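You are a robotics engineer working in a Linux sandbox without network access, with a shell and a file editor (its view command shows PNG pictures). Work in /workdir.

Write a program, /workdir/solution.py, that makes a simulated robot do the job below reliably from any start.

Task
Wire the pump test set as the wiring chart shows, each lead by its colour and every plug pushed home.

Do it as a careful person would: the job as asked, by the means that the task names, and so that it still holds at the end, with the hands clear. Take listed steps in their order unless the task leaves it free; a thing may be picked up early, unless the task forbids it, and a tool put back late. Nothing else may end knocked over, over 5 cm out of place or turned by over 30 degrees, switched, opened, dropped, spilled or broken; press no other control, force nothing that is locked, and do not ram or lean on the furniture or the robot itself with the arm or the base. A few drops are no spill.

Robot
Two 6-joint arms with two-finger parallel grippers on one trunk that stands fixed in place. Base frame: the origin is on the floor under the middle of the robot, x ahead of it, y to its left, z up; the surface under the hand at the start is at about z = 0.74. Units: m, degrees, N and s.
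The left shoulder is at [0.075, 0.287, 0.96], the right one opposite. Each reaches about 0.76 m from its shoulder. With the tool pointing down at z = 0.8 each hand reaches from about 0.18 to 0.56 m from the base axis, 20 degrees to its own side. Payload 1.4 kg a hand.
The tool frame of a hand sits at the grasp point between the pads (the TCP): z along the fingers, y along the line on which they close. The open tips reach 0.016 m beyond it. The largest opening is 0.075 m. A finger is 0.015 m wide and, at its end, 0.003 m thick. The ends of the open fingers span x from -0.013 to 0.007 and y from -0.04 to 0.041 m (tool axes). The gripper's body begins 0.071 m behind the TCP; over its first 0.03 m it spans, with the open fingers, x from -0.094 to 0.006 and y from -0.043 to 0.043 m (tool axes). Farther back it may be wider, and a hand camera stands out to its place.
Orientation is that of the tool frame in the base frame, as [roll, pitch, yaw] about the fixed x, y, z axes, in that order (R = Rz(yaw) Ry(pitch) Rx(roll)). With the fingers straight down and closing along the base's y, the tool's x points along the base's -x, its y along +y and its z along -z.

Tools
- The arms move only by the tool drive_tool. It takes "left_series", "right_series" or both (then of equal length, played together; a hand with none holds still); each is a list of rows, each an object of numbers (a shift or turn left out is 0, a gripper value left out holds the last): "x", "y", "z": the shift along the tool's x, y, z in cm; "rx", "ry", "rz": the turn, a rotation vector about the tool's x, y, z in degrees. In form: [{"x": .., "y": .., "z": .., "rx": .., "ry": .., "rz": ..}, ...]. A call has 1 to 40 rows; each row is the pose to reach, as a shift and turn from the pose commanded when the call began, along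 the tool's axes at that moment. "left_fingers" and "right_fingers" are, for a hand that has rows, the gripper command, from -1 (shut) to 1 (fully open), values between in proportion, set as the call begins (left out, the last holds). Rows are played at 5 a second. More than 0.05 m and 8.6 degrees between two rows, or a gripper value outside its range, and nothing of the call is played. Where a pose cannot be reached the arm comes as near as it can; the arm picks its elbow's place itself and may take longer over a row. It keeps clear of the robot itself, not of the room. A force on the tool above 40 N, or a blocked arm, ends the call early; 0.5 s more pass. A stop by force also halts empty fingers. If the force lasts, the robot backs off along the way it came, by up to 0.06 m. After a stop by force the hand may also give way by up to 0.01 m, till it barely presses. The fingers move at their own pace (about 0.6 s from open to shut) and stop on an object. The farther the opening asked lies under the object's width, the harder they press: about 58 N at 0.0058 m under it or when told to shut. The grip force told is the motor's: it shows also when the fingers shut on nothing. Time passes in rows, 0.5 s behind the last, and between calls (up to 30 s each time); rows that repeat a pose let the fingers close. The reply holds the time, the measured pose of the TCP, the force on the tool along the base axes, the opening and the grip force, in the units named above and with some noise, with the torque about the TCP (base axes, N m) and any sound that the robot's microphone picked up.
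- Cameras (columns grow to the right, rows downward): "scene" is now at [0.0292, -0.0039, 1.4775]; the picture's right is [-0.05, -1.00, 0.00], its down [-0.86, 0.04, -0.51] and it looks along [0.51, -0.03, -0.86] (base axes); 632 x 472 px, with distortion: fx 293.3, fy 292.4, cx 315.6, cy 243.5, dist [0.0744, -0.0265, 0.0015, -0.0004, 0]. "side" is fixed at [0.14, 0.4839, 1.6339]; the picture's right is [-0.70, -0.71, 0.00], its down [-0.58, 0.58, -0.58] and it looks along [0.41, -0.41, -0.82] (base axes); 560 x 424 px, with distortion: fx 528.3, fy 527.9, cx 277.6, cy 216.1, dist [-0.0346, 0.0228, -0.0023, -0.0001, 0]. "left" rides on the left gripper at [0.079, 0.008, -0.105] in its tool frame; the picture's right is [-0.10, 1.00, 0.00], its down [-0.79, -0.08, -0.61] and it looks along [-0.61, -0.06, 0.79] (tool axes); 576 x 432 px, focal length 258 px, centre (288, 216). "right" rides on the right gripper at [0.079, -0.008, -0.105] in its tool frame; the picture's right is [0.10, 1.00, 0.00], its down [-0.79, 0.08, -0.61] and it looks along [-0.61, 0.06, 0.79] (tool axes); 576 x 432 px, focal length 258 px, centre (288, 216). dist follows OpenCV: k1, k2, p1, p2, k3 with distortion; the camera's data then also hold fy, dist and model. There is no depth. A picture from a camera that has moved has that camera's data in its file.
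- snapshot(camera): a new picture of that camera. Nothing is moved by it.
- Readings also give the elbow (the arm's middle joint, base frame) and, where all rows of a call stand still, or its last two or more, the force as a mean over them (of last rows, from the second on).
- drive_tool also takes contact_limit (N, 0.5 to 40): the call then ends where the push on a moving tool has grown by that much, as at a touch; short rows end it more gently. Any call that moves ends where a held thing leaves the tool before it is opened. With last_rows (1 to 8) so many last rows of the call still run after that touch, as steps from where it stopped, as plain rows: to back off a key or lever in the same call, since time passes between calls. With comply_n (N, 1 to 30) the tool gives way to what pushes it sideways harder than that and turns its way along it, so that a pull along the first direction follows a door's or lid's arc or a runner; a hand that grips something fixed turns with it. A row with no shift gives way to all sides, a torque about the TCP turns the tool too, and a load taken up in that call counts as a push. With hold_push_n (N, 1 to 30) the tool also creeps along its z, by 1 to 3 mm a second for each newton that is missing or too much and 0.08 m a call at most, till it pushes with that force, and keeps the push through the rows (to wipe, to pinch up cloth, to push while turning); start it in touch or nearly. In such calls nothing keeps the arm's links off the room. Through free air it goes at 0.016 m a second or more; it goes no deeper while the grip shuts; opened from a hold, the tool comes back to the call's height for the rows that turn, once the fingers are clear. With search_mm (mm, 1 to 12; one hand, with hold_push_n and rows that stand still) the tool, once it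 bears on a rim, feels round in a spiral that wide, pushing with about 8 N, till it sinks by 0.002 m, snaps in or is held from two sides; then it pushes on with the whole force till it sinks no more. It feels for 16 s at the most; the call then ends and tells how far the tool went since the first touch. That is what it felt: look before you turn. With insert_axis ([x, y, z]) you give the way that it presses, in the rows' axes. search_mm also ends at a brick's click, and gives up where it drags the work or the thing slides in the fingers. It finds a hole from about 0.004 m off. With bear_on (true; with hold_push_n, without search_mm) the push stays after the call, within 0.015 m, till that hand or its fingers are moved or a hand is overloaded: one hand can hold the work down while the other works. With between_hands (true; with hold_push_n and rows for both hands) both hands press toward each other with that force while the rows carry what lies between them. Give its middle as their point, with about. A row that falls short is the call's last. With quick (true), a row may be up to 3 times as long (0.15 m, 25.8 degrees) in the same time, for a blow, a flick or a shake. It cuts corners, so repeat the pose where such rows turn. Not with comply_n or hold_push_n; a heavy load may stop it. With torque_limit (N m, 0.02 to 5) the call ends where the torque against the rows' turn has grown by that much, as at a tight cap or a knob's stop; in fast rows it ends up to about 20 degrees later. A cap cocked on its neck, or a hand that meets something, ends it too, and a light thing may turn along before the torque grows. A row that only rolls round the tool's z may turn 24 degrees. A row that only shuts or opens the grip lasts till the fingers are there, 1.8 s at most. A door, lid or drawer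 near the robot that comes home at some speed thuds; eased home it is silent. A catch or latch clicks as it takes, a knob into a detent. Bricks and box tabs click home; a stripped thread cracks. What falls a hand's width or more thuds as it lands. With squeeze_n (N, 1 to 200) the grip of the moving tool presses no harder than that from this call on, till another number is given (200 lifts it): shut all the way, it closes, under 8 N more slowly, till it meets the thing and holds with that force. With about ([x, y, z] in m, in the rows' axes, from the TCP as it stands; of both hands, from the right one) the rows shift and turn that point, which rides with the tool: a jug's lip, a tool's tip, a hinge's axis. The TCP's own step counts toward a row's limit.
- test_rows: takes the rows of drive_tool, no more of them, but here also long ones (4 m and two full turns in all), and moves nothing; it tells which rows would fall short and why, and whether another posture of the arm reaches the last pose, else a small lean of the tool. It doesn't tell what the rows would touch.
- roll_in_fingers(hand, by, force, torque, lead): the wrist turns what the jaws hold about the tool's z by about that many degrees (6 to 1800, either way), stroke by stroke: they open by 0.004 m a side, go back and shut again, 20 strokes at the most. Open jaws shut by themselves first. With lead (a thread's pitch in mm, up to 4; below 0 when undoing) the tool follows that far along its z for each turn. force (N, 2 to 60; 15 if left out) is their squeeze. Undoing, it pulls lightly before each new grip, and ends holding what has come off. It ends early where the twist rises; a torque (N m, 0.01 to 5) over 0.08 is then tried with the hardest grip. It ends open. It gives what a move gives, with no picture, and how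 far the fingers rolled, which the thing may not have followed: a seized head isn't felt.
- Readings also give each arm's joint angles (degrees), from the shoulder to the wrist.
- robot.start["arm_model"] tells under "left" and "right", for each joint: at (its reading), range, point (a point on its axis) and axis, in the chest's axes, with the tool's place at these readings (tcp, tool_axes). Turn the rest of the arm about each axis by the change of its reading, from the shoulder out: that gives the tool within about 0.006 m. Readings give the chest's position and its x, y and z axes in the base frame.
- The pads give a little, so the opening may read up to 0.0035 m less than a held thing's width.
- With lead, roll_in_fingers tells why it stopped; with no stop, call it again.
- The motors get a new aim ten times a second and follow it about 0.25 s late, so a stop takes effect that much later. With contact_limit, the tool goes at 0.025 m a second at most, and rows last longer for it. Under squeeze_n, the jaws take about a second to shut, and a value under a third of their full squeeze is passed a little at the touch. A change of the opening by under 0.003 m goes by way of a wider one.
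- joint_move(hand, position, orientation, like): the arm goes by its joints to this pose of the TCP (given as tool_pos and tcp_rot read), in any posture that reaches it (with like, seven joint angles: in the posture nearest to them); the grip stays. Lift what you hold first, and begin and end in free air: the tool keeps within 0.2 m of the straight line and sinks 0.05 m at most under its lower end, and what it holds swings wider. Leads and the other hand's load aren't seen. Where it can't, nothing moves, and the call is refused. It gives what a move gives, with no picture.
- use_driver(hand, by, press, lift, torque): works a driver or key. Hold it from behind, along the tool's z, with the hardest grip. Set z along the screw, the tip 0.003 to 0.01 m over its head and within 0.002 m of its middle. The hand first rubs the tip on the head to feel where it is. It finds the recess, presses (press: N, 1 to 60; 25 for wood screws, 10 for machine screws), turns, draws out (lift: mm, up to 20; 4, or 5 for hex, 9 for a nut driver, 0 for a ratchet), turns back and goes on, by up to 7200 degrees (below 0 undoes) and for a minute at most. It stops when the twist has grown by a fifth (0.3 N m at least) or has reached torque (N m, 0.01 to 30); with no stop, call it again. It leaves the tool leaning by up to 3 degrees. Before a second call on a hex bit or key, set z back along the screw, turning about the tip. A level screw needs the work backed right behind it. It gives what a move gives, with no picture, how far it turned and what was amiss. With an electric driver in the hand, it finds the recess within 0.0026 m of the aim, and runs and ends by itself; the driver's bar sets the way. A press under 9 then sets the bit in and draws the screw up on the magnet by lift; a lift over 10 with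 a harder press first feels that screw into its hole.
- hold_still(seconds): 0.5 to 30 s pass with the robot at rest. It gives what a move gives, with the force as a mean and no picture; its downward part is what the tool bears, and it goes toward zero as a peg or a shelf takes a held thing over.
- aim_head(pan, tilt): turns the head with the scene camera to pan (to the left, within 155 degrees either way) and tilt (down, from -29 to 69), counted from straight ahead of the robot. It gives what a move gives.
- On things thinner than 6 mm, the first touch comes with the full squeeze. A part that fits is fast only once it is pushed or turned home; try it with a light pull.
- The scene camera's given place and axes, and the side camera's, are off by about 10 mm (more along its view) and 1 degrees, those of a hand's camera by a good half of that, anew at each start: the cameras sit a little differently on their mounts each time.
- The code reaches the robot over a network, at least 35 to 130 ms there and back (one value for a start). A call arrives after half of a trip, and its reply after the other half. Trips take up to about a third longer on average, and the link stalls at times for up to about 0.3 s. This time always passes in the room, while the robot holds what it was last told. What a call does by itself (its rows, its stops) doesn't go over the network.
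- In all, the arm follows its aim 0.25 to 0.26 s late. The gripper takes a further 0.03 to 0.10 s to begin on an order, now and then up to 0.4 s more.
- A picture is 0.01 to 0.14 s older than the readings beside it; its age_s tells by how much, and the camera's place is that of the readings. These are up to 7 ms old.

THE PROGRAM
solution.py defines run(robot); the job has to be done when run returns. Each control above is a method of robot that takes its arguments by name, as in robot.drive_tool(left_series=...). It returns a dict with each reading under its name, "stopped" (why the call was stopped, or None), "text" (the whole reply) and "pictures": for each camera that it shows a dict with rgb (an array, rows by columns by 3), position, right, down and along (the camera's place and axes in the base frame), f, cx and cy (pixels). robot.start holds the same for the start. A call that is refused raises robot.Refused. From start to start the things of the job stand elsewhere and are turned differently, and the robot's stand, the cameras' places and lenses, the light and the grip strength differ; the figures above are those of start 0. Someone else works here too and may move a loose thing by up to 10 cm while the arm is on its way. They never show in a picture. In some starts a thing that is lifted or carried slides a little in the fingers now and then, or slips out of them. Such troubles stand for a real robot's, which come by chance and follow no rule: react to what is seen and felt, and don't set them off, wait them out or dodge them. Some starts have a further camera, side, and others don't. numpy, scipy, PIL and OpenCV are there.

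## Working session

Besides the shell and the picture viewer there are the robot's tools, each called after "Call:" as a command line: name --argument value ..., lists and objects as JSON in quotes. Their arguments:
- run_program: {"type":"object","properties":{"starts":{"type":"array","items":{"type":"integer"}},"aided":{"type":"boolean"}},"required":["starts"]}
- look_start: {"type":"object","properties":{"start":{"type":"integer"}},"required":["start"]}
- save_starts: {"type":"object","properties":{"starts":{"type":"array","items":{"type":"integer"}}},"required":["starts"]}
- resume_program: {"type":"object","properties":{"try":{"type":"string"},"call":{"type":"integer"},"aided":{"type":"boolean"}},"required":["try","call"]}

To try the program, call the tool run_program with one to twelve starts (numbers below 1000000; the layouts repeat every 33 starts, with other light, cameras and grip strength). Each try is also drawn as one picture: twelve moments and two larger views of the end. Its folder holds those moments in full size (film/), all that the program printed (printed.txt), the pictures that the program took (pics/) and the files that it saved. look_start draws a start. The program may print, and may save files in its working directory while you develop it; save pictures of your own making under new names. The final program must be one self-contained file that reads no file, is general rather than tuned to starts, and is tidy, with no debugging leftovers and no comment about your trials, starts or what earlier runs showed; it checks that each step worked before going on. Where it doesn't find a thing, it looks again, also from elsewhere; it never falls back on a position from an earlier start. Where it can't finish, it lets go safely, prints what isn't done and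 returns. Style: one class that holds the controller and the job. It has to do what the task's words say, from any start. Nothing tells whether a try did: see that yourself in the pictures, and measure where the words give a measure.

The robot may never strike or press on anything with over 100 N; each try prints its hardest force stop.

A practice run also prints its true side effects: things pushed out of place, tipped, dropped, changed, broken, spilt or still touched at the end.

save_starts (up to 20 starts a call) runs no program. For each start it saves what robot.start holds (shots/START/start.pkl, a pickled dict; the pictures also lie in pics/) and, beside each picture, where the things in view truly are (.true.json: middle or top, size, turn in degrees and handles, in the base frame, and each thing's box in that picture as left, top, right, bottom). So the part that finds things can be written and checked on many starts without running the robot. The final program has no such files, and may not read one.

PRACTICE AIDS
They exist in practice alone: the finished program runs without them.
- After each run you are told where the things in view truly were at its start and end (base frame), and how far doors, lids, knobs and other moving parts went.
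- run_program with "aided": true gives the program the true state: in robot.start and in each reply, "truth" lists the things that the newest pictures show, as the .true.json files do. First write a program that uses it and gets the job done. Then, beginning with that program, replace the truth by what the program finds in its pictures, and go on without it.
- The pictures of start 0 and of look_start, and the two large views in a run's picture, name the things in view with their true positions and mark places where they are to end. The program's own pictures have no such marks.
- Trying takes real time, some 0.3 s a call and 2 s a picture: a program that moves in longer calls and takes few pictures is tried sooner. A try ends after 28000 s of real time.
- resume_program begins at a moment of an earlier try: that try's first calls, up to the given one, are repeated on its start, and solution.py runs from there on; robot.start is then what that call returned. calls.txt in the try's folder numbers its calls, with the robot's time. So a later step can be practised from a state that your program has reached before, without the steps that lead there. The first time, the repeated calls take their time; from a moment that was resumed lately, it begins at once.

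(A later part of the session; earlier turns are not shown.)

Call:
run_program --starts '[331,333,334,335,336,338,340,341,342,343,347,348]' --aided true

```text
start 331: the program ran to its end; ended at 866 s after 714 calls; force stops 0; side effects: none; picture: runs/040_start331/film.png
truly, at the start (base frame, m): blue patch lead middle [0.316, -0.106, 0.743]; blue plug middle [0.317, 0.122, 0.746], turned 0.0 degrees; blue plug middle [0.315, -0.334, 0.746], turned 0.0 degrees; red patch lead middle [0.349, -0.016, 0.743]; red plug middle [0.348, 0.212, 0.746], turned 0.0 degrees; red plug middle [0.35, -0.244, 0.746], turned 0.0 degrees; yellow patch lead middle [0.374, -0.124, 0.743]; yellow plug middle [0.384, 0.104, 0.746], turned -3.0 degrees; yellow plug middle [0.363, -0.352, 0.746], turned -3.0 degrees; black patch lead middle [0.451, 0.031, 0.743]; black plug middle [0.439, 0.258, 0.746], turned 3.0 degrees; black plug middle [0.463, -0.197, 0.746], turned 3.0 degrees; brown patch lead middle [0.47, -0.061, 0.743]; brown plug middle [0.46, 0.167, 0.746], turned 3.0 degrees; brown plug middle [0.48, -0.289, 0.746], turned 3.0 degrees
truly, at the end (base frame, m): blue patch lead middle [0.384, -0.184, 0.764]; blue plug middle [0.498, -0.09, 0.785], turned -90.0 degrees; blue plug middle [0.498, -0.268, 0.785], turned 91.0 degrees; red patch lead middle [0.385, 0.139, 0.766]; red plug middle [0.498, 0.241, 0.785], turned -91.0 degrees; red plug middle [0.498, 0.05, 0.785], turned 90.0 degrees; yellow patch lead middle [0.383, -0.224, 0.765]; yellow plug middle [0.498, -0.13, 0.785], turned -89.0 degrees; yellow plug middle [0.498, -0.31, 0.785], turned 91.0 degrees; black patch lead middle [0.385, 0.099, 0.764]; black plug middle [0.498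, 0.199, 0.785], turned -91.0 degrees; black plug middle [0.498, 0.01, 0.785], turned 91.0 degrees; brown patch lead middle [0.409, -0.203, 0.77]; brown plug middle [0.498, -0.05, 0.785], turned -89.0 degrees; brown plug middle [0.498, -0.352, 0.785], turned 89.0 degrees; torn diaphragm middle [0.34, 0.54, 0.749], turned -20.0 degrees
All five leads are plugged in as the chart shows.
calls 713 done 10 cpu 61

start 333: the program ran to its end; ended at 1039 s after 787 calls; force stops 0; side effects: none; picture: runs/040_start333/film.png
truly, at the start (base frame, m): blue patch lead middle [0.257, -0.13, 0.743]; blue plug middle [0.269, 0.098, 0.746], turned -3.0 degrees; blue plug middle [0.244, -0.358, 0.746], turned -3.0 degrees; red patch lead middle [0.4, -0.008, 0.745]; red plug middle [0.294, 0.191, 0.746], turned 32.0 degrees; red plug middle [0.429, -0.225, 0.746], turned -13.0 degrees; yellow patch lead middle [0.395, -0.099, 0.744]; yellow plug middle [0.449, 0.121, 0.746], turned 170.0 degrees; yellow plug middle [0.358, -0.322, 0.746], turned -3.0 degrees; black patch lead middle [0.377, 0.011, 0.746]; black plug middle [0.379, 0.238, 0.746], turned -4.0 degrees; black plug middle [0.343, -0.213, 0.746], turned -18.0 degrees; brown patch lead middle [0.387, -0.1, 0.743]; brown plug middle [0.391, 0.128, 0.747], turned 0.0 degrees; brown plug middle [0.398, -0.328, 0.746], turned 1.0 degrees; torn diaphragm middle [0.29, 0.54, 0.749], turned -20.0 degrees
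truly, at the end (base frame, m): blue patch lead middle [0.333, -0.184, 0.765]; blue plug middle [0.448, -0.09, 0.785], turned -90.0 degrees; blue plug middle [0.448, -0.268, 0.785], turned 92.0 degrees; red patch lead middle [0.335, 0.139, 0.765]; red plug middle [0.448, 0.241, 0.785], turned -89.0 degrees; red plug middle [0.448, 0.05, 0.785], turned 92.0 degrees; yellow patch lead middle [0.334, -0.224, 0.765]; yellow plug middle [0.448, -0.13, 0.785], turned 89.0 degrees; yellow plug middle [0.448, -0.31, 0.785], turned 90.0 degrees; black patch lead middle [0.335, 0.101, 0.764]; black plug middle [0.448, 0.199, 0.785], turned -90.0 degrees; black plug middle [0.448, 0.01, 0.785], turned 90.0 degrees; brown patch lead middle [0.359, -0.203, 0.771]; brown plug middle [0.448, -0.05, 0.785], turned -90.0 degrees; brown plug middle [0.448, -0.352, 0.785], turned 89.0 degrees; torn diaphragm middle [0.29, 0.54, 0.749], turned -20.0 degrees
All five leads are plugged in as the chart shows.
calls 786 done 10 cpu 87

start 334: the program ran to its end; ended at 826 s after 657 calls; force stops 0; side effects: none; picture: runs/040_start334/film.png
truly, at the start (base frame, m): blue patch lead middle [0.308, -0.038, 0.743]; blue plug middle [0.31, 0.19, 0.746], turned -1.0 degrees; blue plug middle [0.306, -0.266, 0.746], turned -1.0 degrees; red patch lead middle [0.339, 0.088, 0.743]; red plug middle [0.347, 0.316, 0.746], turned -2.0 degrees; red plug middle [0.332, -0.14, 0.746], turned -2.0 degrees; yellow patch lead middle [0.384, -0.034, 0.743]; yellow plug middle [0.381, 0.194, 0.746], turned 1.0 degrees; yellow plug middle [0.387, -0.262, 0.746], turned 1.0 degrees; black patch lead middle [0.457, 0.047, 0.744]; black plug middle [0.431, 0.274, 0.746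], turned -175.0 degrees; black plug middle [0.483, -0.18, 0.746], turned 2.0 degrees; brown patch lead middle [0.459, -0.029, 0.743]; brown plug middle [0.473, 0.198, 0.746], turned -4.0 degrees; brown plug middle [0.455, -0.257, 0.746], turned 1.0 degrees
truly, at the end (base frame, m): blue patch lead middle [0.383, -0.135, 0.766]; blue plug middle [0.498, -0.04, 0.785], turned -89.0 degrees; blue plug middle [0.498, -0.218, 0.785], turned 89.0 degrees; red patch lead middle [0.385, 0.19, 0.766]; red plug middle [0.498, 0.291, 0.785], turned -92.0 degrees; red plug middle [0.498, 0.1, 0.785], turned 92.0 degrees; yellow patch lead middle [0.384, -0.176, 0.764]; yellow plug middle [0.498, -0.08, 0.785], turned -90.0 degrees; yellow plug middle [0.498, -0.26, 0.785], turned 92.0 degrees; black patch lead middle [0.385, 0.148, 0.765]; black plug middle [0.498, 0.249, 0.785], turned -90.0 degrees; black plug middle [0.498, 0.06, 0.785], turned 90.0 degrees; brown patch lead middle [0.409, -0.153, 0.769]; brown plug middle [0.498, 0.0, 0.785], turned -88.0 degrees; brown plug middle [0.498, -0.302, 0.785], turned 92.0 degrees; torn diaphragm middle [0.34, 0.59, 0.749], turned -20.0 degrees
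All five leads are plugged in as the chart shows.
calls 656 done 10 cpu 70

start 335: the program ran to its end; ended at 903 s after 728 calls; force stops 0; side effects: none; picture: runs/040_start335/film.png
truly, at the start (base frame, m): blue patch lead middle [0.316, -0.043, 0.744]; blue plug middle [0.302, 0.184, 0.746], turned 4.0 degrees; blue plug middle [0.329, -0.271, 0.746], turned 4.0 degrees; red patch lead middle [0.322, 0.079, 0.744]; red plug middle [0.316, 0.306, 0.746], turned 1.0 degrees; red plug middle [0.327, -0.149, 0.746], turned -1.0 degrees; yellow patch lead middle [0.391, -0.069, 0.743]; yellow plug middle [0.383, 0.158, 0.746], turned 2.0 degrees; yellow plug middle [0.399, -0.297, 0.746], turned 2.0 degrees; black patch lead middle [0.456, 0.056, 0.743]; black plug middle [0.43, 0.282, 0.746], turned 5.0 degrees; black plug middle [0.481, -0.171, 0.746], turned 6.0 degrees; brown patch lead middle [0.436, -0.052, 0.743]; brown plug middle [0.419, 0.174, 0.746], turned 8.0 degrees; brown plug middle [0.436, -0.28, 0.746], turned -1.0 degrees
truly, at the end (base frame, m): blue patch lead middle [0.384, -0.136, 0.763]; blue plug middle [0.498, -0.04, 0.785], turned -90.0 degrees; blue plug middle [0.498, -0.218, 0.785], turned 91.0 degrees; red patch lead middle [0.385, 0.189, 0.765]; red plug middle [0.498, 0.291, 0.785], turned -88.0 degrees; red plug middle [0.498, 0.1, 0.785], turned 92.0 degrees; yellow patch lead middle [0.383, -0.176, 0.767]; yellow plug middle [0.498, -0.08, 0.785], turned -89.0 degrees; yellow plug middle [0.498, -0.26, 0.785], turned 90.0 degrees; black patch lead middle [0.385, 0.149, 0.763]; black plug middle [0.498, 0.249, 0.785], turned -88.0 degrees; black plug middle [0.498, 0.06, 0.785], turned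 92.0 degrees; brown patch lead middle [0.408, -0.153, 0.773]; brown plug middle [0.498, 0.0, 0.785], turned -89.0 degrees; brown plug middle [0.498, -0.302, 0.785], turned 89.0 degrees; torn diaphragm middle [0.34, 0.59, 0.749], turned -20.0 degrees
All five leads are plugged in as the chart shows.
calls 727 done 10 cpu 75

start 336: the program ran to its end; ended at 1000 s after 792 calls; force stops 0; side effects: none; picture: runs/040_start336/film.png
truly, at the start (base frame, m): blue patch lead middle [0.397, -0.137, 0.746]; blue plug middle [0.44, 0.086, 0.746], turned -7.0 degrees; blue plug middle [0.332, -0.355, 0.746], turned -20.0 degrees; red patch lead middle [0.415, 0.088, 0.745]; red plug middle [0.395, 0.316, 0.747], turned 4.0 degrees; red plug middle [0.422, -0.14, 0.746], turned -177.0 degrees; yellow patch lead middle [0.318, -0.039, 0.743]; yellow plug middle [0.314, 0.189, 0.746], turned 1.0 degrees; yellow plug middle [0.323, -0.267, 0.746], turned 1.0 degrees; black patch lead middle [0.359, 0.047, 0.743]; black plug middle [0.354, 0.274, 0.746], turned 1.0 degrees; black plug middle [0.367, -0.181, 0.746], turned 4.0 degrees; brown patch lead middle [0.406, -0.065, 0.743]; brown plug middle [0.424, 0.162, 0.746], turned -178.0 degrees; brown plug middle [0.385, -0.291, 0.746], turned -4.0 degrees
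truly, at the end (base frame, m): blue patch lead middle [0.337, -0.142, 0.764]; blue plug middle [0.448, -0.04, 0.785], turned -89.0 degrees; blue plug middle [0.448, -0.218, 0.785], turned 91.0 degrees; red patch lead middle [0.335, 0.195, 0.767]; red plug middle [0.448, 0.291, 0.785], turned -90.0 degrees; red plug middle [0.448, 0.1, 0.785], turned -90.0 degrees; yellow patch lead middle [0.334, -0.176, 0.766]; yellow plug middle [0.448, -0.08, 0.785], turned -89.0 degrees; yellow plug middle [0.448, -0.26, 0.785], turned 90.0 degrees; black patch lead middle [0.335, 0.149, 0.765]; black plug middle [0.448, 0.249, 0.785], turned -91.0 degrees; black plug middle [0.448, 0.06, 0.785], turned 90.0 degrees; brown patch lead middle [0.359, -0.152, 0.773]; brown plug middle [0.448, 0.0, 0.785], turned 90.0 degrees; brown plug middle [0.448, -0.302, 0.785], turned 90.0 degrees; torn diaphragm middle [0.29, 0.59, 0.749], turned -20.0 degrees
All five leads are plugged in as the chart shows.
calls 791 done 10 cpu 104

start 338: the program ran to its end; ended at 848 s after 642 calls; force stops 0; side effects: none; picture: runs/040_start338/film.png
truly, at the start (base frame, m): blue patch lead middle [0.241, 0.02, 0.743]; blue plug middle [0.243, 0.248, 0.746], turned 0.0 degrees; blue plug middle [0.239, -0.208, 0.746], turned 0.0 degrees; red patch lead middle [0.292, 0.094, 0.743]; red plug middle [0.296, 0.322, 0.746], turned -1.0 degrees; red plug middle [0.289, -0.134, 0.746], turned -1.0 degrees; yellow patch lead middle [0.323, -0.036, 0.743]; yellow plug middle [0.337, 0.192, 0.746], turned -3.0 degrees; yellow plug middle [0.31, -0.263, 0.746], turned -3.0 degrees; black patch lead middle [0.367, 0.055, 0.743]; black plug middle [0.383, 0.282, 0.746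], turned -4.0 degrees; black plug middle [0.351, -0.172, 0.746], turned -4.0 degrees; brown patch lead middle [0.419, -0.039, 0.743]; brown plug middle [0.426, 0.189, 0.746], turned -2.0 degrees; brown plug middle [0.412, -0.267, 0.746], turned -2.0 degrees
truly, at the end (base frame, m): blue patch lead middle [0.333, -0.135, 0.765]; blue plug middle [0.448, -0.04, 0.785], turned -88.0 degrees; blue plug middle [0.448, -0.218, 0.785], turned 89.0 degrees; red patch lead middle [0.335, 0.189, 0.765]; red plug middle [0.448, 0.291, 0.785], turned -87.0 degrees; red plug middle [0.448, 0.1, 0.785], turned 90.0 degrees; yellow patch lead middle [0.334, -0.176, 0.764]; yellow plug middle [0.448, -0.08, 0.785], turned -89.0 degrees; yellow plug middle [0.448, -0.26, 0.785], turned 91.0 degrees; black patch lead middle [0.335, 0.149, 0.764]; black plug middle [0.448, 0.249, 0.785], turned -90.0 degrees; black plug middle [0.448, 0.06, 0.785], turned 91.0 degrees; brown patch lead middle [0.359, -0.153, 0.769]; brown plug middle [0.447, 0.0, 0.785], turned -88.0 degrees; brown plug middle [0.448, -0.302, 0.785], turned 89.0 degrees; torn diaphragm middle [0.29, 0.59, 0.749], turned -20.0 degrees
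All five leads are plugged in as the chart shows.
calls 641 done 10 cpu 60

start 340: the program ran to its end; ended at 979 s after 806 calls; force stops 0; side effects: none; picture: runs/040_start340/film.png
truly, at the start (base frame, m): blue patch lead middle [0.33, -0.071, 0.743]; blue plug middle [0.296, 0.145, 0.747], turned 27.0 degrees; blue plug middle [0.322, -0.296, 0.746], turned 1.0 degrees; red patch lead middle [0.325, 0.119, 0.744]; red plug middle [0.295, 0.345, 0.746], turned 5.0 degrees; red plug middle [0.361, -0.106, 0.747], turned 2.0 degrees; yellow patch lead middle [0.375, -0.071, 0.743]; yellow plug middle [0.375, 0.157, 0.746], turned 0.0 degrees; yellow plug middle [0.374, -0.299, 0.746], turned 0.0 degrees; black patch lead middle [0.431, 0.108, 0.744]; black plug middle [0.388, 0.332, 0.746], turned 10.0 degrees; black plug middle [0.47, -0.116, 0.746], turned 10.0 degrees; brown patch lead middle [0.439, 0.0, 0.743]; brown plug middle [0.441, 0.228, 0.746], turned 0.0 degrees; brown plug middle [0.437, -0.228, 0.746], turned 0.0 degrees
truly, at the end (base frame, m): blue patch lead middle [0.383, -0.135, 0.765]; blue plug middle [0.498, -0.04, 0.785], turned -89.0 degrees; blue plug middle [0.498, -0.218, 0.785], turned 89.0 degrees; red patch lead middle [0.385, 0.189, 0.764]; red plug middle [0.498, 0.291, 0.785], turned -87.0 degrees; red plug middle [0.498, 0.1, 0.785], turned 92.0 degrees; yellow patch lead middle [0.384, -0.176, 0.764]; yellow plug middle [0.498, -0.08, 0.785], turned -89.0 degrees; yellow plug middle [0.498, -0.26, 0.785], turned 89.0 degrees; black patch lead middle [0.385, 0.149, 0.764]; black plug middle [0.498, 0.249, 0.785], turned -91.0 degrees; black plug middle [0.498, 0.06, 0.785], turned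 90.0 degrees; brown patch lead middle [0.409, -0.153, 0.77]; brown plug middle [0.498, 0.0, 0.785], turned -89.0 degrees; brown plug middle [0.498, -0.302, 0.785], turned 89.0 degrees; torn diaphragm middle [0.34, 0.59, 0.749], turned -20.0 degrees
All five leads are plugged in as the chart shows.
calls 805 done 10 cpu 83

start 341: the program ran to its end; ended at 1003 s after 801 calls; force stops 1, the hardest at 40 N; side effects: none; picture: runs/040_start341/film.png
truly, at the start (base frame, m): blue patch lead middle [0.252, -0.052, 0.743]; blue plug middle [0.243, 0.176, 0.746], turned 2.0 degrees; blue plug middle [0.26, -0.28, 0.746], turned 2.0 degrees; red patch lead middle [0.265, 0.099, 0.743]; red plug middle [0.244, 0.326, 0.746], turned 5.0 degrees; red plug middle [0.286, -0.128, 0.746], turned 5.0 degrees; yellow patch lead middle [0.342, -0.058, 0.743]; yellow plug middle [0.336, 0.17, 0.746], turned 2.0 degrees; yellow plug middle [0.349, -0.286, 0.746], turned 2.0 degrees; black patch lead middle [0.378, 0.11, 0.743]; black plug middle [0.358, 0.336, 0.746], turned 7.0 degrees; black plug middle [0.391, -0.117, 0.746], turned 5.0 degrees; brown patch lead middle [0.406, 0.032, 0.743]; brown plug middle [0.384, 0.259, 0.746], turned 5.0 degrees; brown plug middle [0.426, -0.196, 0.746], turned 4.0 degrees; wiring chart middle [0.693, 0.103, 0.873], turned -92.0 degrees
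truly, at the end (base frame, m): blue patch lead middle [0.333, -0.135, 0.766]; blue plug middle [0.448, -0.04, 0.785], turned -88.0 degrees; blue plug middle [0.448, -0.218, 0.785], turned 89.0 degrees; red patch lead middle [0.335, 0.19, 0.764]; red plug middle [0.448, 0.291, 0.785], turned -91.0 degrees; red plug middle [0.448, 0.1, 0.785], turned 91.0 degrees; yellow patch lead middle [0.334, -0.175, 0.764]; yellow plug middle [0.448, -0.08, 0.785], turned -90.0 degrees; yellow plug middle [0.448, -0.26, 0.785], turned 89.0 degrees; black patch lead middle [0.339, 0.164, 0.763]; black plug middle [0.448, 0.249, 0.785], turned -90.0 degrees; black plug middle [0.448, 0.06, 0.785], turned 90.0 degrees; brown patch lead middle [0.359, -0.152, 0.77]; brown plug middle [0.448, 0.0, 0.785], turned -89.0 degrees; brown plug middle [0.447, -0.302, 0.785], turned 90.0 degrees; torn diaphragm middle [0.29, 0.59, 0.749], turned -20.0 degrees
All five leads are plugged in as the chart shows.
calls 800 done 10 cpu 80

start 342: the program ran to its end; ended at 842 s after 671 calls; force stops 0; side effects: none; picture: runs/040_start342/film.png
truly, at the start (base frame, m): blue patch lead middle [0.265, -0.079, 0.743]; blue plug middle [0.248, 0.148, 0.746], turned 4.0 degrees; blue plug middle [0.283, -0.306, 0.746], turned 4.0 degrees; red patch lead middle [0.295, 0.159, 0.743]; red plug middle [0.289, 0.387, 0.746], turned 1.0 degrees; red plug middle [0.315, -0.067, 0.747], turned 7.0 degrees; yellow patch lead middle [0.302, 0.001, 0.743]; yellow plug middle [0.312, 0.228, 0.746], turned -3.0 degrees; yellow plug middle [0.291, -0.227, 0.746], turned -3.0 degrees; black patch lead middle [0.371, 0.046, 0.743]; black plug middle [0.374, 0.274, 0.746],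 turned -1.0 degrees; black plug middle [0.367, -0.182, 0.746], turned -1.0 degrees; brown patch lead middle [0.406, -0.074, 0.743]; brown plug middle [0.43, 0.153, 0.746], turned -6.0 degrees; brown plug middle [0.382, -0.301, 0.746], turned -6.0 degrees
truly, at the end (base frame, m): blue patch lead middle [0.333, -0.134, 0.765]; blue plug middle [0.448, -0.04, 0.785], turned -88.0 degrees; blue plug middle [0.448, -0.218, 0.785], turned 92.0 degrees; red patch lead middle [0.335, 0.19, 0.764]; red plug middle [0.448, 0.291, 0.785], turned -90.0 degrees; red plug middle [0.448, 0.1, 0.785], turned 91.0 degrees; yellow patch lead middle [0.334, -0.176, 0.764]; yellow plug middle [0.448, -0.08, 0.785], turned -90.0 degrees; yellow plug middle [0.448, -0.26, 0.785], turned 90.0 degrees; black patch lead middle [0.335, 0.149, 0.766]; black plug middle [0.448, 0.249, 0.785], turned -90.0 degrees; black plug middle [0.448, 0.06, 0.785], turned 90.0 degrees; brown patch lead middle [0.359, -0.153, 0.77]; brown plug middle [0.448, 0.0, 0.785], turned -89.0 degrees; brown plug middle [0.448, -0.302, 0.785], turned 89.0 degrees; torn diaphragm middle [0.29, 0.59, 0.749], turned -20.0 degrees
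All five leads are plugged in as the chart shows.
calls 670 done 10 cpu 70

start 343: the program ran to its end; ended at 771 s after 602 calls; force stops 0; side effects: none; picture: runs/040_start343/film.png
truly, at the start (base frame, m): blue patch lead middle [0.307, -0.078, 0.743]; blue plug middle [0.317, 0.149, 0.746], turned -1.0 degrees; blue plug middle [0.296, -0.306, 0.746], turned -3.0 degrees; red patch lead middle [0.333, 0.007, 0.743]; red plug middle [0.324, 0.234, 0.746], turned 7.0 degrees; red plug middle [0.339, -0.221, 0.746], turned 2.0 degrees; yellow patch lead middle [0.394, -0.041, 0.743]; yellow plug middle [0.382, 0.187, 0.746], turned 3.0 degrees; yellow plug middle [0.407, -0.269, 0.746], turned 3.0 degrees; black patch lead middle [0.442, 0.116, 0.743]; black plug middle [0.484, 0.34, 0.746], turned -11.0 degrees; black plug middle [0.4, -0.108, 0.746], turned -10.0 degrees; brown patch lead middle [0.466, -0.017, 0.743]; brown plug middle [0.474, 0.211, 0.746], turned -3.0 degrees; brown plug middle [0.46, -0.245, 0.746], turned -2.0 degrees
truly, at the end (base frame, m): blue patch lead middle [0.383, -0.135, 0.764]; blue plug middle [0.498, -0.04, 0.785], turned -88.0 degrees; blue plug middle [0.498, -0.218, 0.785], turned 92.0 degrees; red patch lead middle [0.385, 0.19, 0.766]; red plug middle [0.498, 0.291, 0.785], turned -91.0 degrees; red plug middle [0.498, 0.1, 0.785], turned 90.0 degrees; yellow patch lead middle [0.384, -0.175, 0.764]; yellow plug middle [0.498, -0.08, 0.785], turned -90.0 degrees; yellow plug middle [0.498, -0.26, 0.785], turned 89.0 degrees; black patch lead middle [0.385, 0.149, 0.764]; black plug middle [0.498, 0.249, 0.785], turned -90.0 degrees; black plug middle [0.498, 0.06, 0.785], turned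 90.0 degrees; brown patch lead middle [0.409, -0.153, 0.769]; brown plug middle [0.498, 0.0, 0.785], turned -89.0 degrees; brown plug middle [0.498, -0.302, 0.785], turned 90.0 degrees; torn diaphragm middle [0.34, 0.59, 0.749], turned -20.0 degrees
All five leads are plugged in as the chart shows.
calls 601 done 10 cpu 60

start 347: the program ran to its end; ended at 896 s after 676 calls; force stops 2, the hardest at 40 N; side effects: none; picture: runs/040_start347/film.png
truly, at the start (base frame, m): blue patch lead middle [0.278, -0.142, 0.743]; blue plug middle [0.272, 0.086, 0.746], turned 2.0 degrees; blue plug middle [0.285, -0.369, 0.746], turned 2.0 degrees; red patch lead middle [0.299, 0.073, 0.743]; red plug middle [0.309, 0.301, 0.746], turned -3.0 degrees; red plug middle [0.288, -0.154, 0.746], turned -3.0 degrees; yellow patch lead middle [0.336, -0.109, 0.743]; yellow plug middle [0.331, 0.119, 0.746], turned 1.0 degrees; yellow plug middle [0.341, -0.337, 0.746], turned 1.0 degrees; black patch lead middle [0.35, -0.028, 0.743]; black plug middle [0.346, 0.2, 0.746], turned 1.0 degrees; black plug middle [0.354, -0.256, 0.746], turned 1.0 degrees; brown patch lead middle [0.403, -0.143, 0.743]; brown plug middle [0.397, 0.085, 0.746], turned 2.0 degrees; brown plug middle [0.41, -0.371, 0.746], turned 2.0 degrees
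truly, at the end (base frame, m): blue patch lead middle [0.333, -0.184, 0.766]; blue plug middle [0.448, -0.09, 0.785], turned -91.0 degrees; blue plug middle [0.448, -0.268, 0.785], turned 89.0 degrees; red patch lead middle [0.335, 0.14, 0.765]; red plug middle [0.448, 0.241, 0.785], turned -88.0 degrees; red plug middle [0.448, 0.05, 0.785], turned 91.0 degrees; yellow patch lead middle [0.334, -0.226, 0.764]; yellow plug middle [0.448, -0.13, 0.785], turned -89.0 degrees; yellow plug middle [0.448, -0.31, 0.785], turned 89.0 degrees; black patch lead middle [0.335, 0.099, 0.764]; black plug middle [0.448, 0.199, 0.785], turned -90.0 degrees; black plug middle [0.448, 0.01, 0.785], turned 91.0 degrees; brown patch lead middle [0.359, -0.203, 0.77]; brown plug middle [0.448, -0.05, 0.785], turned -89.0 degrees; brown plug middle [0.448, -0.352, 0.785], turned 91.0 degrees; torn diaphragm middle [0.29, 0.54, 0.749], turned -20.0 degrees
All five leads are plugged in as the chart shows.
calls 675 done 10 cpu 63

start 348: the program ran to its end; ended at 1071 s after 856 calls; force stops 2, the hardest at 42 N; side effects: none; picture: runs/040_start348/film.png
truly, at the start (base frame, m): blue patch lead middle [0.286, -0.111, 0.743]; blue plug middle [0.238, 0.104, 0.747], turned 26.0 degrees; blue plug middle [0.291, -0.337, 0.746], turned 3.0 degrees; red patch lead middle [0.277, 0.004, 0.744]; red plug middle [0.26, 0.23, 0.746], turned 5.0 degrees; red plug middle [0.33, -0.213, 0.747], turned 23.0 degrees; yellow patch lead middle [0.391, -0.056, 0.743]; yellow plug middle [0.445, 0.166, 0.747], turned -13.0 degrees; yellow plug middle [0.339, -0.278, 0.746], turned -13.0 degrees; black patch lead middle [0.394, 0.109, 0.743]; black plug middle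 [0.436, 0.333, 0.746], turned -11.0 degrees; black plug middle [0.351, -0.115, 0.746], turned -11.0 degrees; brown patch lead middle [0.43, 0.02, 0.743]; brown plug middle [0.433, 0.248, 0.746], turned -1.0 degrees; brown plug middle [0.428, -0.208, 0.746], turned -1.0 degrees
truly, at the end (base frame, m): blue patch lead middle [0.339, -0.137, 0.763]; blue plug middle [0.448, -0.04, 0.785], turned -92.0 degrees; blue plug middle [0.448, -0.218, 0.785], turned 91.0 degrees; red patch lead middle [0.335, 0.19, 0.764]; red plug middle [0.448, 0.291, 0.785], turned -88.0 degrees; red plug middle [0.448, 0.1, 0.785], turned 92.0 degrees; yellow patch lead middle [0.333, -0.178, 0.764]; yellow plug middle [0.448, -0.08, 0.785], turned -90.0 degrees; yellow plug middle [0.448, -0.26, 0.785], turned -90.0 degrees; black patch lead middle [0.335, 0.149, 0.764]; black plug middle [0.448, 0.249, 0.785], turned -90.0 degrees; black plug middle [0.448, 0.06, 0.785], turned 91.0 degrees; brown patch lead middle [0.36, -0.153, 0.768]; brown plug middle [0.448, 0.0, 0.785], turned -89.0 degrees; brown plug middle [0.448, -0.302, 0.785], turned 89.0 degrees; torn diaphragm middle [0.29, 0.59, 0.749], turned -20.0 degrees
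All five leads are plugged in as the chart shows.
calls 855 done 10 cpu 85
```

```bash
cd /workdir; grep "Setback" runs/040_*/log.txt | sed 's/.*Setback: //' | sed 's/row [0-9]*/row N/; s/ red\| black\| brown\| blue\| yellow/ C/' | cut -c1-120 | sort | uniq -c | sort -rn; grep -B3 -A3 "passed its\|thud\|left the tool\|pop" runs/040_*/log.txt | cut -c10-200; grep "blocked.*None" runs/040_*/log.txt | cut -c10-140; grep -c "RESEAT\|HOLD" runs/040_*/log.txt; python3 dev/feel.py runs/040_* | tail -12
```

```text
      7 the C plug is not as planned
      2 the right hand met something (stopped in row N (right hand): the held thing left the tool; the commanded pose is now the
      1 the right hand was held back.
      1 the right hand met something (stopped in row N (right hand): the arm was blocked (hand on something outside); the comman
      1 the left hand met something (stopped in row N (left hand): the held thing left the tool; the commanded pose is now the m
      1 the left hand did not get down to the bench.
      1 the fingers did not come down beside the C plug.
      1 the fingers did not close on the C plug alone.
      1 the C plug did not go into its socket.
start331/log.txt-353 t437      see 353 [368.7 -14.1 748.1 y95.5 p-2.0] in tool [-17.4  -1.3  23.8] 0.55 0.95 yellow
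start331/log.txt-353 t437      landed [-0.1  1.5  0.5] shift [-1.2  0.5] tips 0.742 [-1.2, -2.6, 8.3]
start331/log.txt-354 t438      gap 0.0116 53.9
start331/log.txt:357 t441      !! stopped in row 3 (right hand): the held thing left the tool; the comma None [-1.7, -1.0, 0.8]
start331/log.txt:357 t441   >> Setback: the right hand met something (stopped in row 3 (right hand): the held thing left the tool; the commanded pose is now the measured one).
start331/log.txt-358 t442   done 2
start331/log.txt-363 t451 survey 5 yellow[369 -8 y93]1.62 yellow[384 -486 y-89]1.59
start331/log.txt-364 t451 JOB ('red', 0) [364.5 -9.2 743.4 y-94.2 p-0.0] CONT P+ left direct turn=0 tilt=37 lean=0 roll=0 cost=0

start341/log.txt-639 t788      see 639 [261.2 446.6 745.8 y84.0 p-1.1] in tool [-19.5   1.   28. ] 0.62 0.90 red
start341/log.txt-639 t788      landed [ 0.9 -0.3  0.7] shift [-0.9  0. ] tips 0.7419 [-2.5, -3.4, 14.0]
start341/log.txt-640 t789      gap 0.0121 57.0
start341/log.txt:642 t791      !! stopped in row 1 (left hand): the held thing left the tool; the comman None [-0.2, -0.6, -0.2]
start341/log.txt:642 t791   >> Setback: the left hand met something (stopped in row 1 (left hand): the held thing left the tool; the commanded pose is now the measured one).
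start341/log.txt-644 t793   done 7
start341/log.txt-647 t798 survey 3 red[276 446 y81]1.58
start341/log.txt-648 t798 JOB ('red', 'last') [275.8 446.0 743.4 y80.5 p0.0] ARRA * left direct turn=-15 tilt=37 lean=0 roll=0 cost=11
start341/log.txt-651 t803      see 651 [276.6 449.5 744.4 y80.9 p-0.3] in tool [10.5  7.3 88. ] 0.67 0.99 red
start341/log.txt-653 t805      see 653 [277.9 454.8 743.3 y81.5 p0.8] in tool [-8.7  5.6 45.6] 0.61 0.98 red
start341/log.txt:655 t808      !! stopped in row 3 (left hand): the force on the tool passed its limit a None [0.4, -0.6, 2.0]
start341/log.txt-656 t808      see 656 [277.8 453.4 745.9 y80.8 p1.6] in tool [-17.9   6.1  27.3] 0.57 0.95 red
start341/log.txt-656 t808      landed [ 3.  -2.1  1.5] shift [-0.5  0.1] tips 0.7426 [0.4, -0.6, 2.0]
start341/log.txt-657 t809      gap 0.0118 57.4

start347/log.txt-409 t554      landed [-4.8 -0.7 -0.1] shift [ 0.3 -0.1] tips 0.7419 [-2.7, 0.9, 9.8]
start347/log.txt-416 t560      see 416 [341.3 -478.3 748.9 y-69.1 p-0.7] in tool [-15.2  -3.4  21.4] 0.57 0.80 yellow
start347/log.txt-416 t560      landed [ 1.4  2.8 -0.2] shift [-1.  -1.4] tips 0.7418 [-1.6, 3.1, 10.6]
start347/log.txt:417 t561      !! stopped in row 1 (right hand): the force on the tool passed its limit  None [-0.4, -0.8, 0.3]
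start347/log.txt-417 t561      gap 0.0118 57.1
start347/log.txt-418 t562      gap 0.0118 57.4
start347/log.txt-426 t569      see 426 [416.1 -316.1 867.2 y-0.5 p-1.1] in tool [-17.6   0.1  25.7] 0.40 0.00 yellow

start347/log.txt-567 t751 JOB ('red', 'last') [261.8 400.2 744.3 y87.3 p0.0] ARRA * left direct turn=0 tilt=37 lean=0 roll=0 cost=0
start347/log.txt-570 t757      see 570 [261.3 408.2 744.1 y88.4 p1.8] in tool [ 6.6 -1.8 88.7] 0.68 0.98 red
start347/log.txt-572 t759      see 572 [260.6 408.2 746.2 y88.3 p2.2] in tool [-3.7  2.9 39.6] 0.65 0.93 red
start347/log.txt:574 t762      !! stopped in row 3 (left hand): the force on the tool passed its limit a None [-0.4, 0.3, 0.4]
start347/log.txt-575 t762      see 575 [261.3 406.0 746.8 y87.0 p-0.0] in tool [-17.9  -2.8  25.9] 0.58 0.90 red
start347/log.txt-575 t762      landed [ 1.   0.9 -0.1] shift [ 0.6 -0.8] tips 0.7418 [-0.4, 0.3, 0.4]
start347/log.txt-576 t763      gap 0.0119 57.1

start348/log.txt-380 t518      settle 6 4.8 [-0.6  0.3  0.5]
start348/log.txt-381 t518      see 381 [390.7 10.9 739.1 y86.3 p-8.0] in tool [-1.9  5.7 48.2] 0.54 0.86 brown
start348/log.txt-387 t524      settle 6 4.0 [-0.   0.5  0.1]
start348/log.txt:388 t525      !! stopped in row 3 (right hand): the force on the tool passed its limit  None [-2.3, -5.3, 10.0]
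start348/log.txt-389 t525      see 389 [391.4 13.5 741.9 y84.3 p-1.9] in tool [-4.8  2.6 55.5] 0.54 0.98 brown
start348/log.txt-389 t525      landed [-5.  -3.1 30.4] shift [1.4 2.1] tips 0.7682 [-2.3, -5.3, 10.0]
start348/log.txt-396 t531      settle 6 6.8 [-0.7  1.1  1. ]

start348/log.txt-416 t551      landed [ 4.6 -5.   9.6] shift [-1.7  1.9] tips 0.7426 [2.6, -7.0, 33.6]
start348/log.txt-417 t552      !! stopped in row 1 (right hand): the arm was blocked (hand on something  None [-1.3, -2.3, 5.8]
start348/log.txt-417 t552   >> Setback: the right hand met something (stopped in row 1 (right hand): the arm was blocked (hand on something outside); the commanded pose is now the measured on
start348/log.txt:418 t553      !! stopped in row 1 (right hand): the held thing left the tool; the comma None [-0.6, -3.0, 5.7]
start348/log.txt:418 t553   >> Setback: the right hand met something (stopped in row 1 (right hand): the held thing left the tool; the commanded pose is now the measured one).
start348/log.txt-419 t553 JOB ('black', 0) [371.5 22.7 742.2 y-87.6 p-0.0] CONT P- left direct turn=0 tilt=37 lean=0 roll=0 cost=0
start348/log.txt-423 t563      see 423 [370.7 7.6 742.4 y-87.0 p2.1] in tool [ 1.7 -1.5 99.8] 0.60 0.66 black
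start348/log.txt-425 t565      see 425 [370.6 10.7 747.3 y-85.6 p0.3] in tool [-4.1  1.  34.9] 0.52 0.68 black

start348/log.txt-839 t1038      settle 6 1.4 [ 0.2 -0.  -0.1]
start348/log.txt-840 t1039      gap 0.0121 55.6
start348/log.txt-841 t1043      depth 24 16.5 [-0.3] [-3.7, 4.1, -1.3] [(0.448, -0.04, 0.786, 88)]
start348/log.txt:842 t1046      !! stopped in row 11 (left hand): the force on the tool passed its limit  None [-3.8, 2.9, -2.9]
start348/log.txt-842 t1046      depth 27 16.7 [-0.8] [-3.8, 2.9, -2.9] [(0.448, -0.04, 0.786, 87)]
start348/log.txt-843 t1048      !! stopped in row 10 (left hand): the arm was blocked; the commanded pose None [-7.1, 5.8, -1.9]
start348/log.txt-843 t1048      depth 30 17.2 [-0.8] [-7.1, 5.8, -1.9] [(0.448, -0.04, 0.787, 86)]
start331/log.txt:304 t381      !! stopped in row 9 (right hand): the arm was blocked; the commanded pose None [-0.5, -0.2, -0.7]
start331/log.txt:305 t383      !! stopped in row 9 (right hand): the arm was blocked; the commanded pose None [-4.4, 0.2, 2.9]
start331/log.txt:307 t388      !! stopped in row 10 (right hand): the arm was blocked; the commanded pos None [-1.8, 1.3, -0.9]
start336/log.txt:487 t640      !! stopped in row 11 (left hand): the arm was blocked; the commanded pose None [-0.4, 0.1, -2.9]
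start336/log.txt:554 t720      !! stopped in row 10 (right hand): the arm was blocked; the commanded pos None [-1.0, -0.5, -1.5]
start338/log.txt:304 t413      !! stopped in row 10 (right hand): the arm was blocked; the commanded pos None [-0.3, 0.3, -1.3]
start340/log.txt:467 t582      !! stopped in row 9 (right hand): the arm was blocked; the commanded pose None [-6.4, -0.1, 0.1]
start340/log.txt:477 t597      !! stopped in row 10 (right hand): the arm was blocked; the commanded pos None [-1.6, 0.5, -1.8]
start341/log.txt:684 t845      !! stopped in row 10 (left hand): the arm was blocked (hand on something  None [-2.7, 0.5, -3.3]
start341/log.txt:686 t849      !! stopped in row 10 (left hand): the arm was blocked (hand on something  None [-1.6, -0.6, -2.8]
start341/log.txt:784 t977      !! stopped in row 10 (left hand): the arm was blocked; the commanded pose None [-2.3, 0.2, -1.1]
start341/log.txt:785 t979      !! stopped in row 9 (left hand): the arm was blocked; the commanded pose  None [-3.1, 0.3, -0.9]
start341/log.txt:786 t981      !! stopped in row 9 (left hand): the arm was blocked; the commanded pose  None [-0.9, -1.4, -4.1]
start341/log.txt:787 t984      !! stopped in row 9 (left hand): the arm was blocked; the commanded pose  None [3.8, -0.5, -5.1]
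start342/log.txt:518 t654      !! stopped in row 10 (left hand): the arm was blocked; the commanded pose None [-2.9, -0.3, -1.1]
start343/log.txt:281 t377      !! stopped in row 10 (right hand): the arm was blocked; the commanded pos None [-1.7, 0.2, -1.3]
start348/log.txt:417 t552      !! stopped in row 1 (right hand): the arm was blocked (hand on something  None [-1.3, -2.3, 5.8]
start348/log.txt:843 t1048      !! stopped in row 10 (left hand): the arm was blocked; the commanded pose None [-7.1, 5.8, -1.9]
start348/log.txt:844 t1051      !! stopped in row 9 (left hand): the arm was blocked; the commanded pose  None [-9.2, 6.4, -1.3]
runs/040_start331/log.txt:0
runs/040_start333/log.txt:1
runs/040_start334/log.txt:1
runs/040_start335/log.txt:1
runs/040_start336/log.txt:1
runs/040_start338/log.txt:0
runs/040_start340/log.txt:2
runs/040_start341/log.txt:2
runs/040_start342/log.txt:1
runs/040_start343/log.txt:0
runs/040_start347/log.txt:0
runs/040_start348/log.txt:2
{-3: '4/4', -2: '10/14', -1: '19/23', 0: '32/36', 1: '22/28', 2: '6/8', 3: '2/3'}
{1: '85/97', 2: '7/11', 3: '3/4', 4: '0/1', 5: '0/1', 6: '0/1', 7: '0/1'}
ARRA * left 11 [ 0.73  0.09 -0.09  0.22]
ARRA _ left 12 [ 0.83  0.17 -0.27 -0.03]
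CONT P+ left 9 [ 0.89  1.33 -1.77  1.19]
CONT P- left 12 [ 0.75  1.   -1.44  0.77]
CONT U right 12 [ 0.92 -0.75  1.24  0.89]
CONT V right 10 [ 1.   -1.1   1.52  0.83]
CONT W right 6 [ 1.   -1.5   1.45  1.23]
MOTO U right 10 [ 0.8   0.1   0.17 -0.32]
MOTO V right 8 [ 1.  -1.   1.   0.9]
MOTO W right 7 [ 1.   -0.43  1.4   0.69]
```

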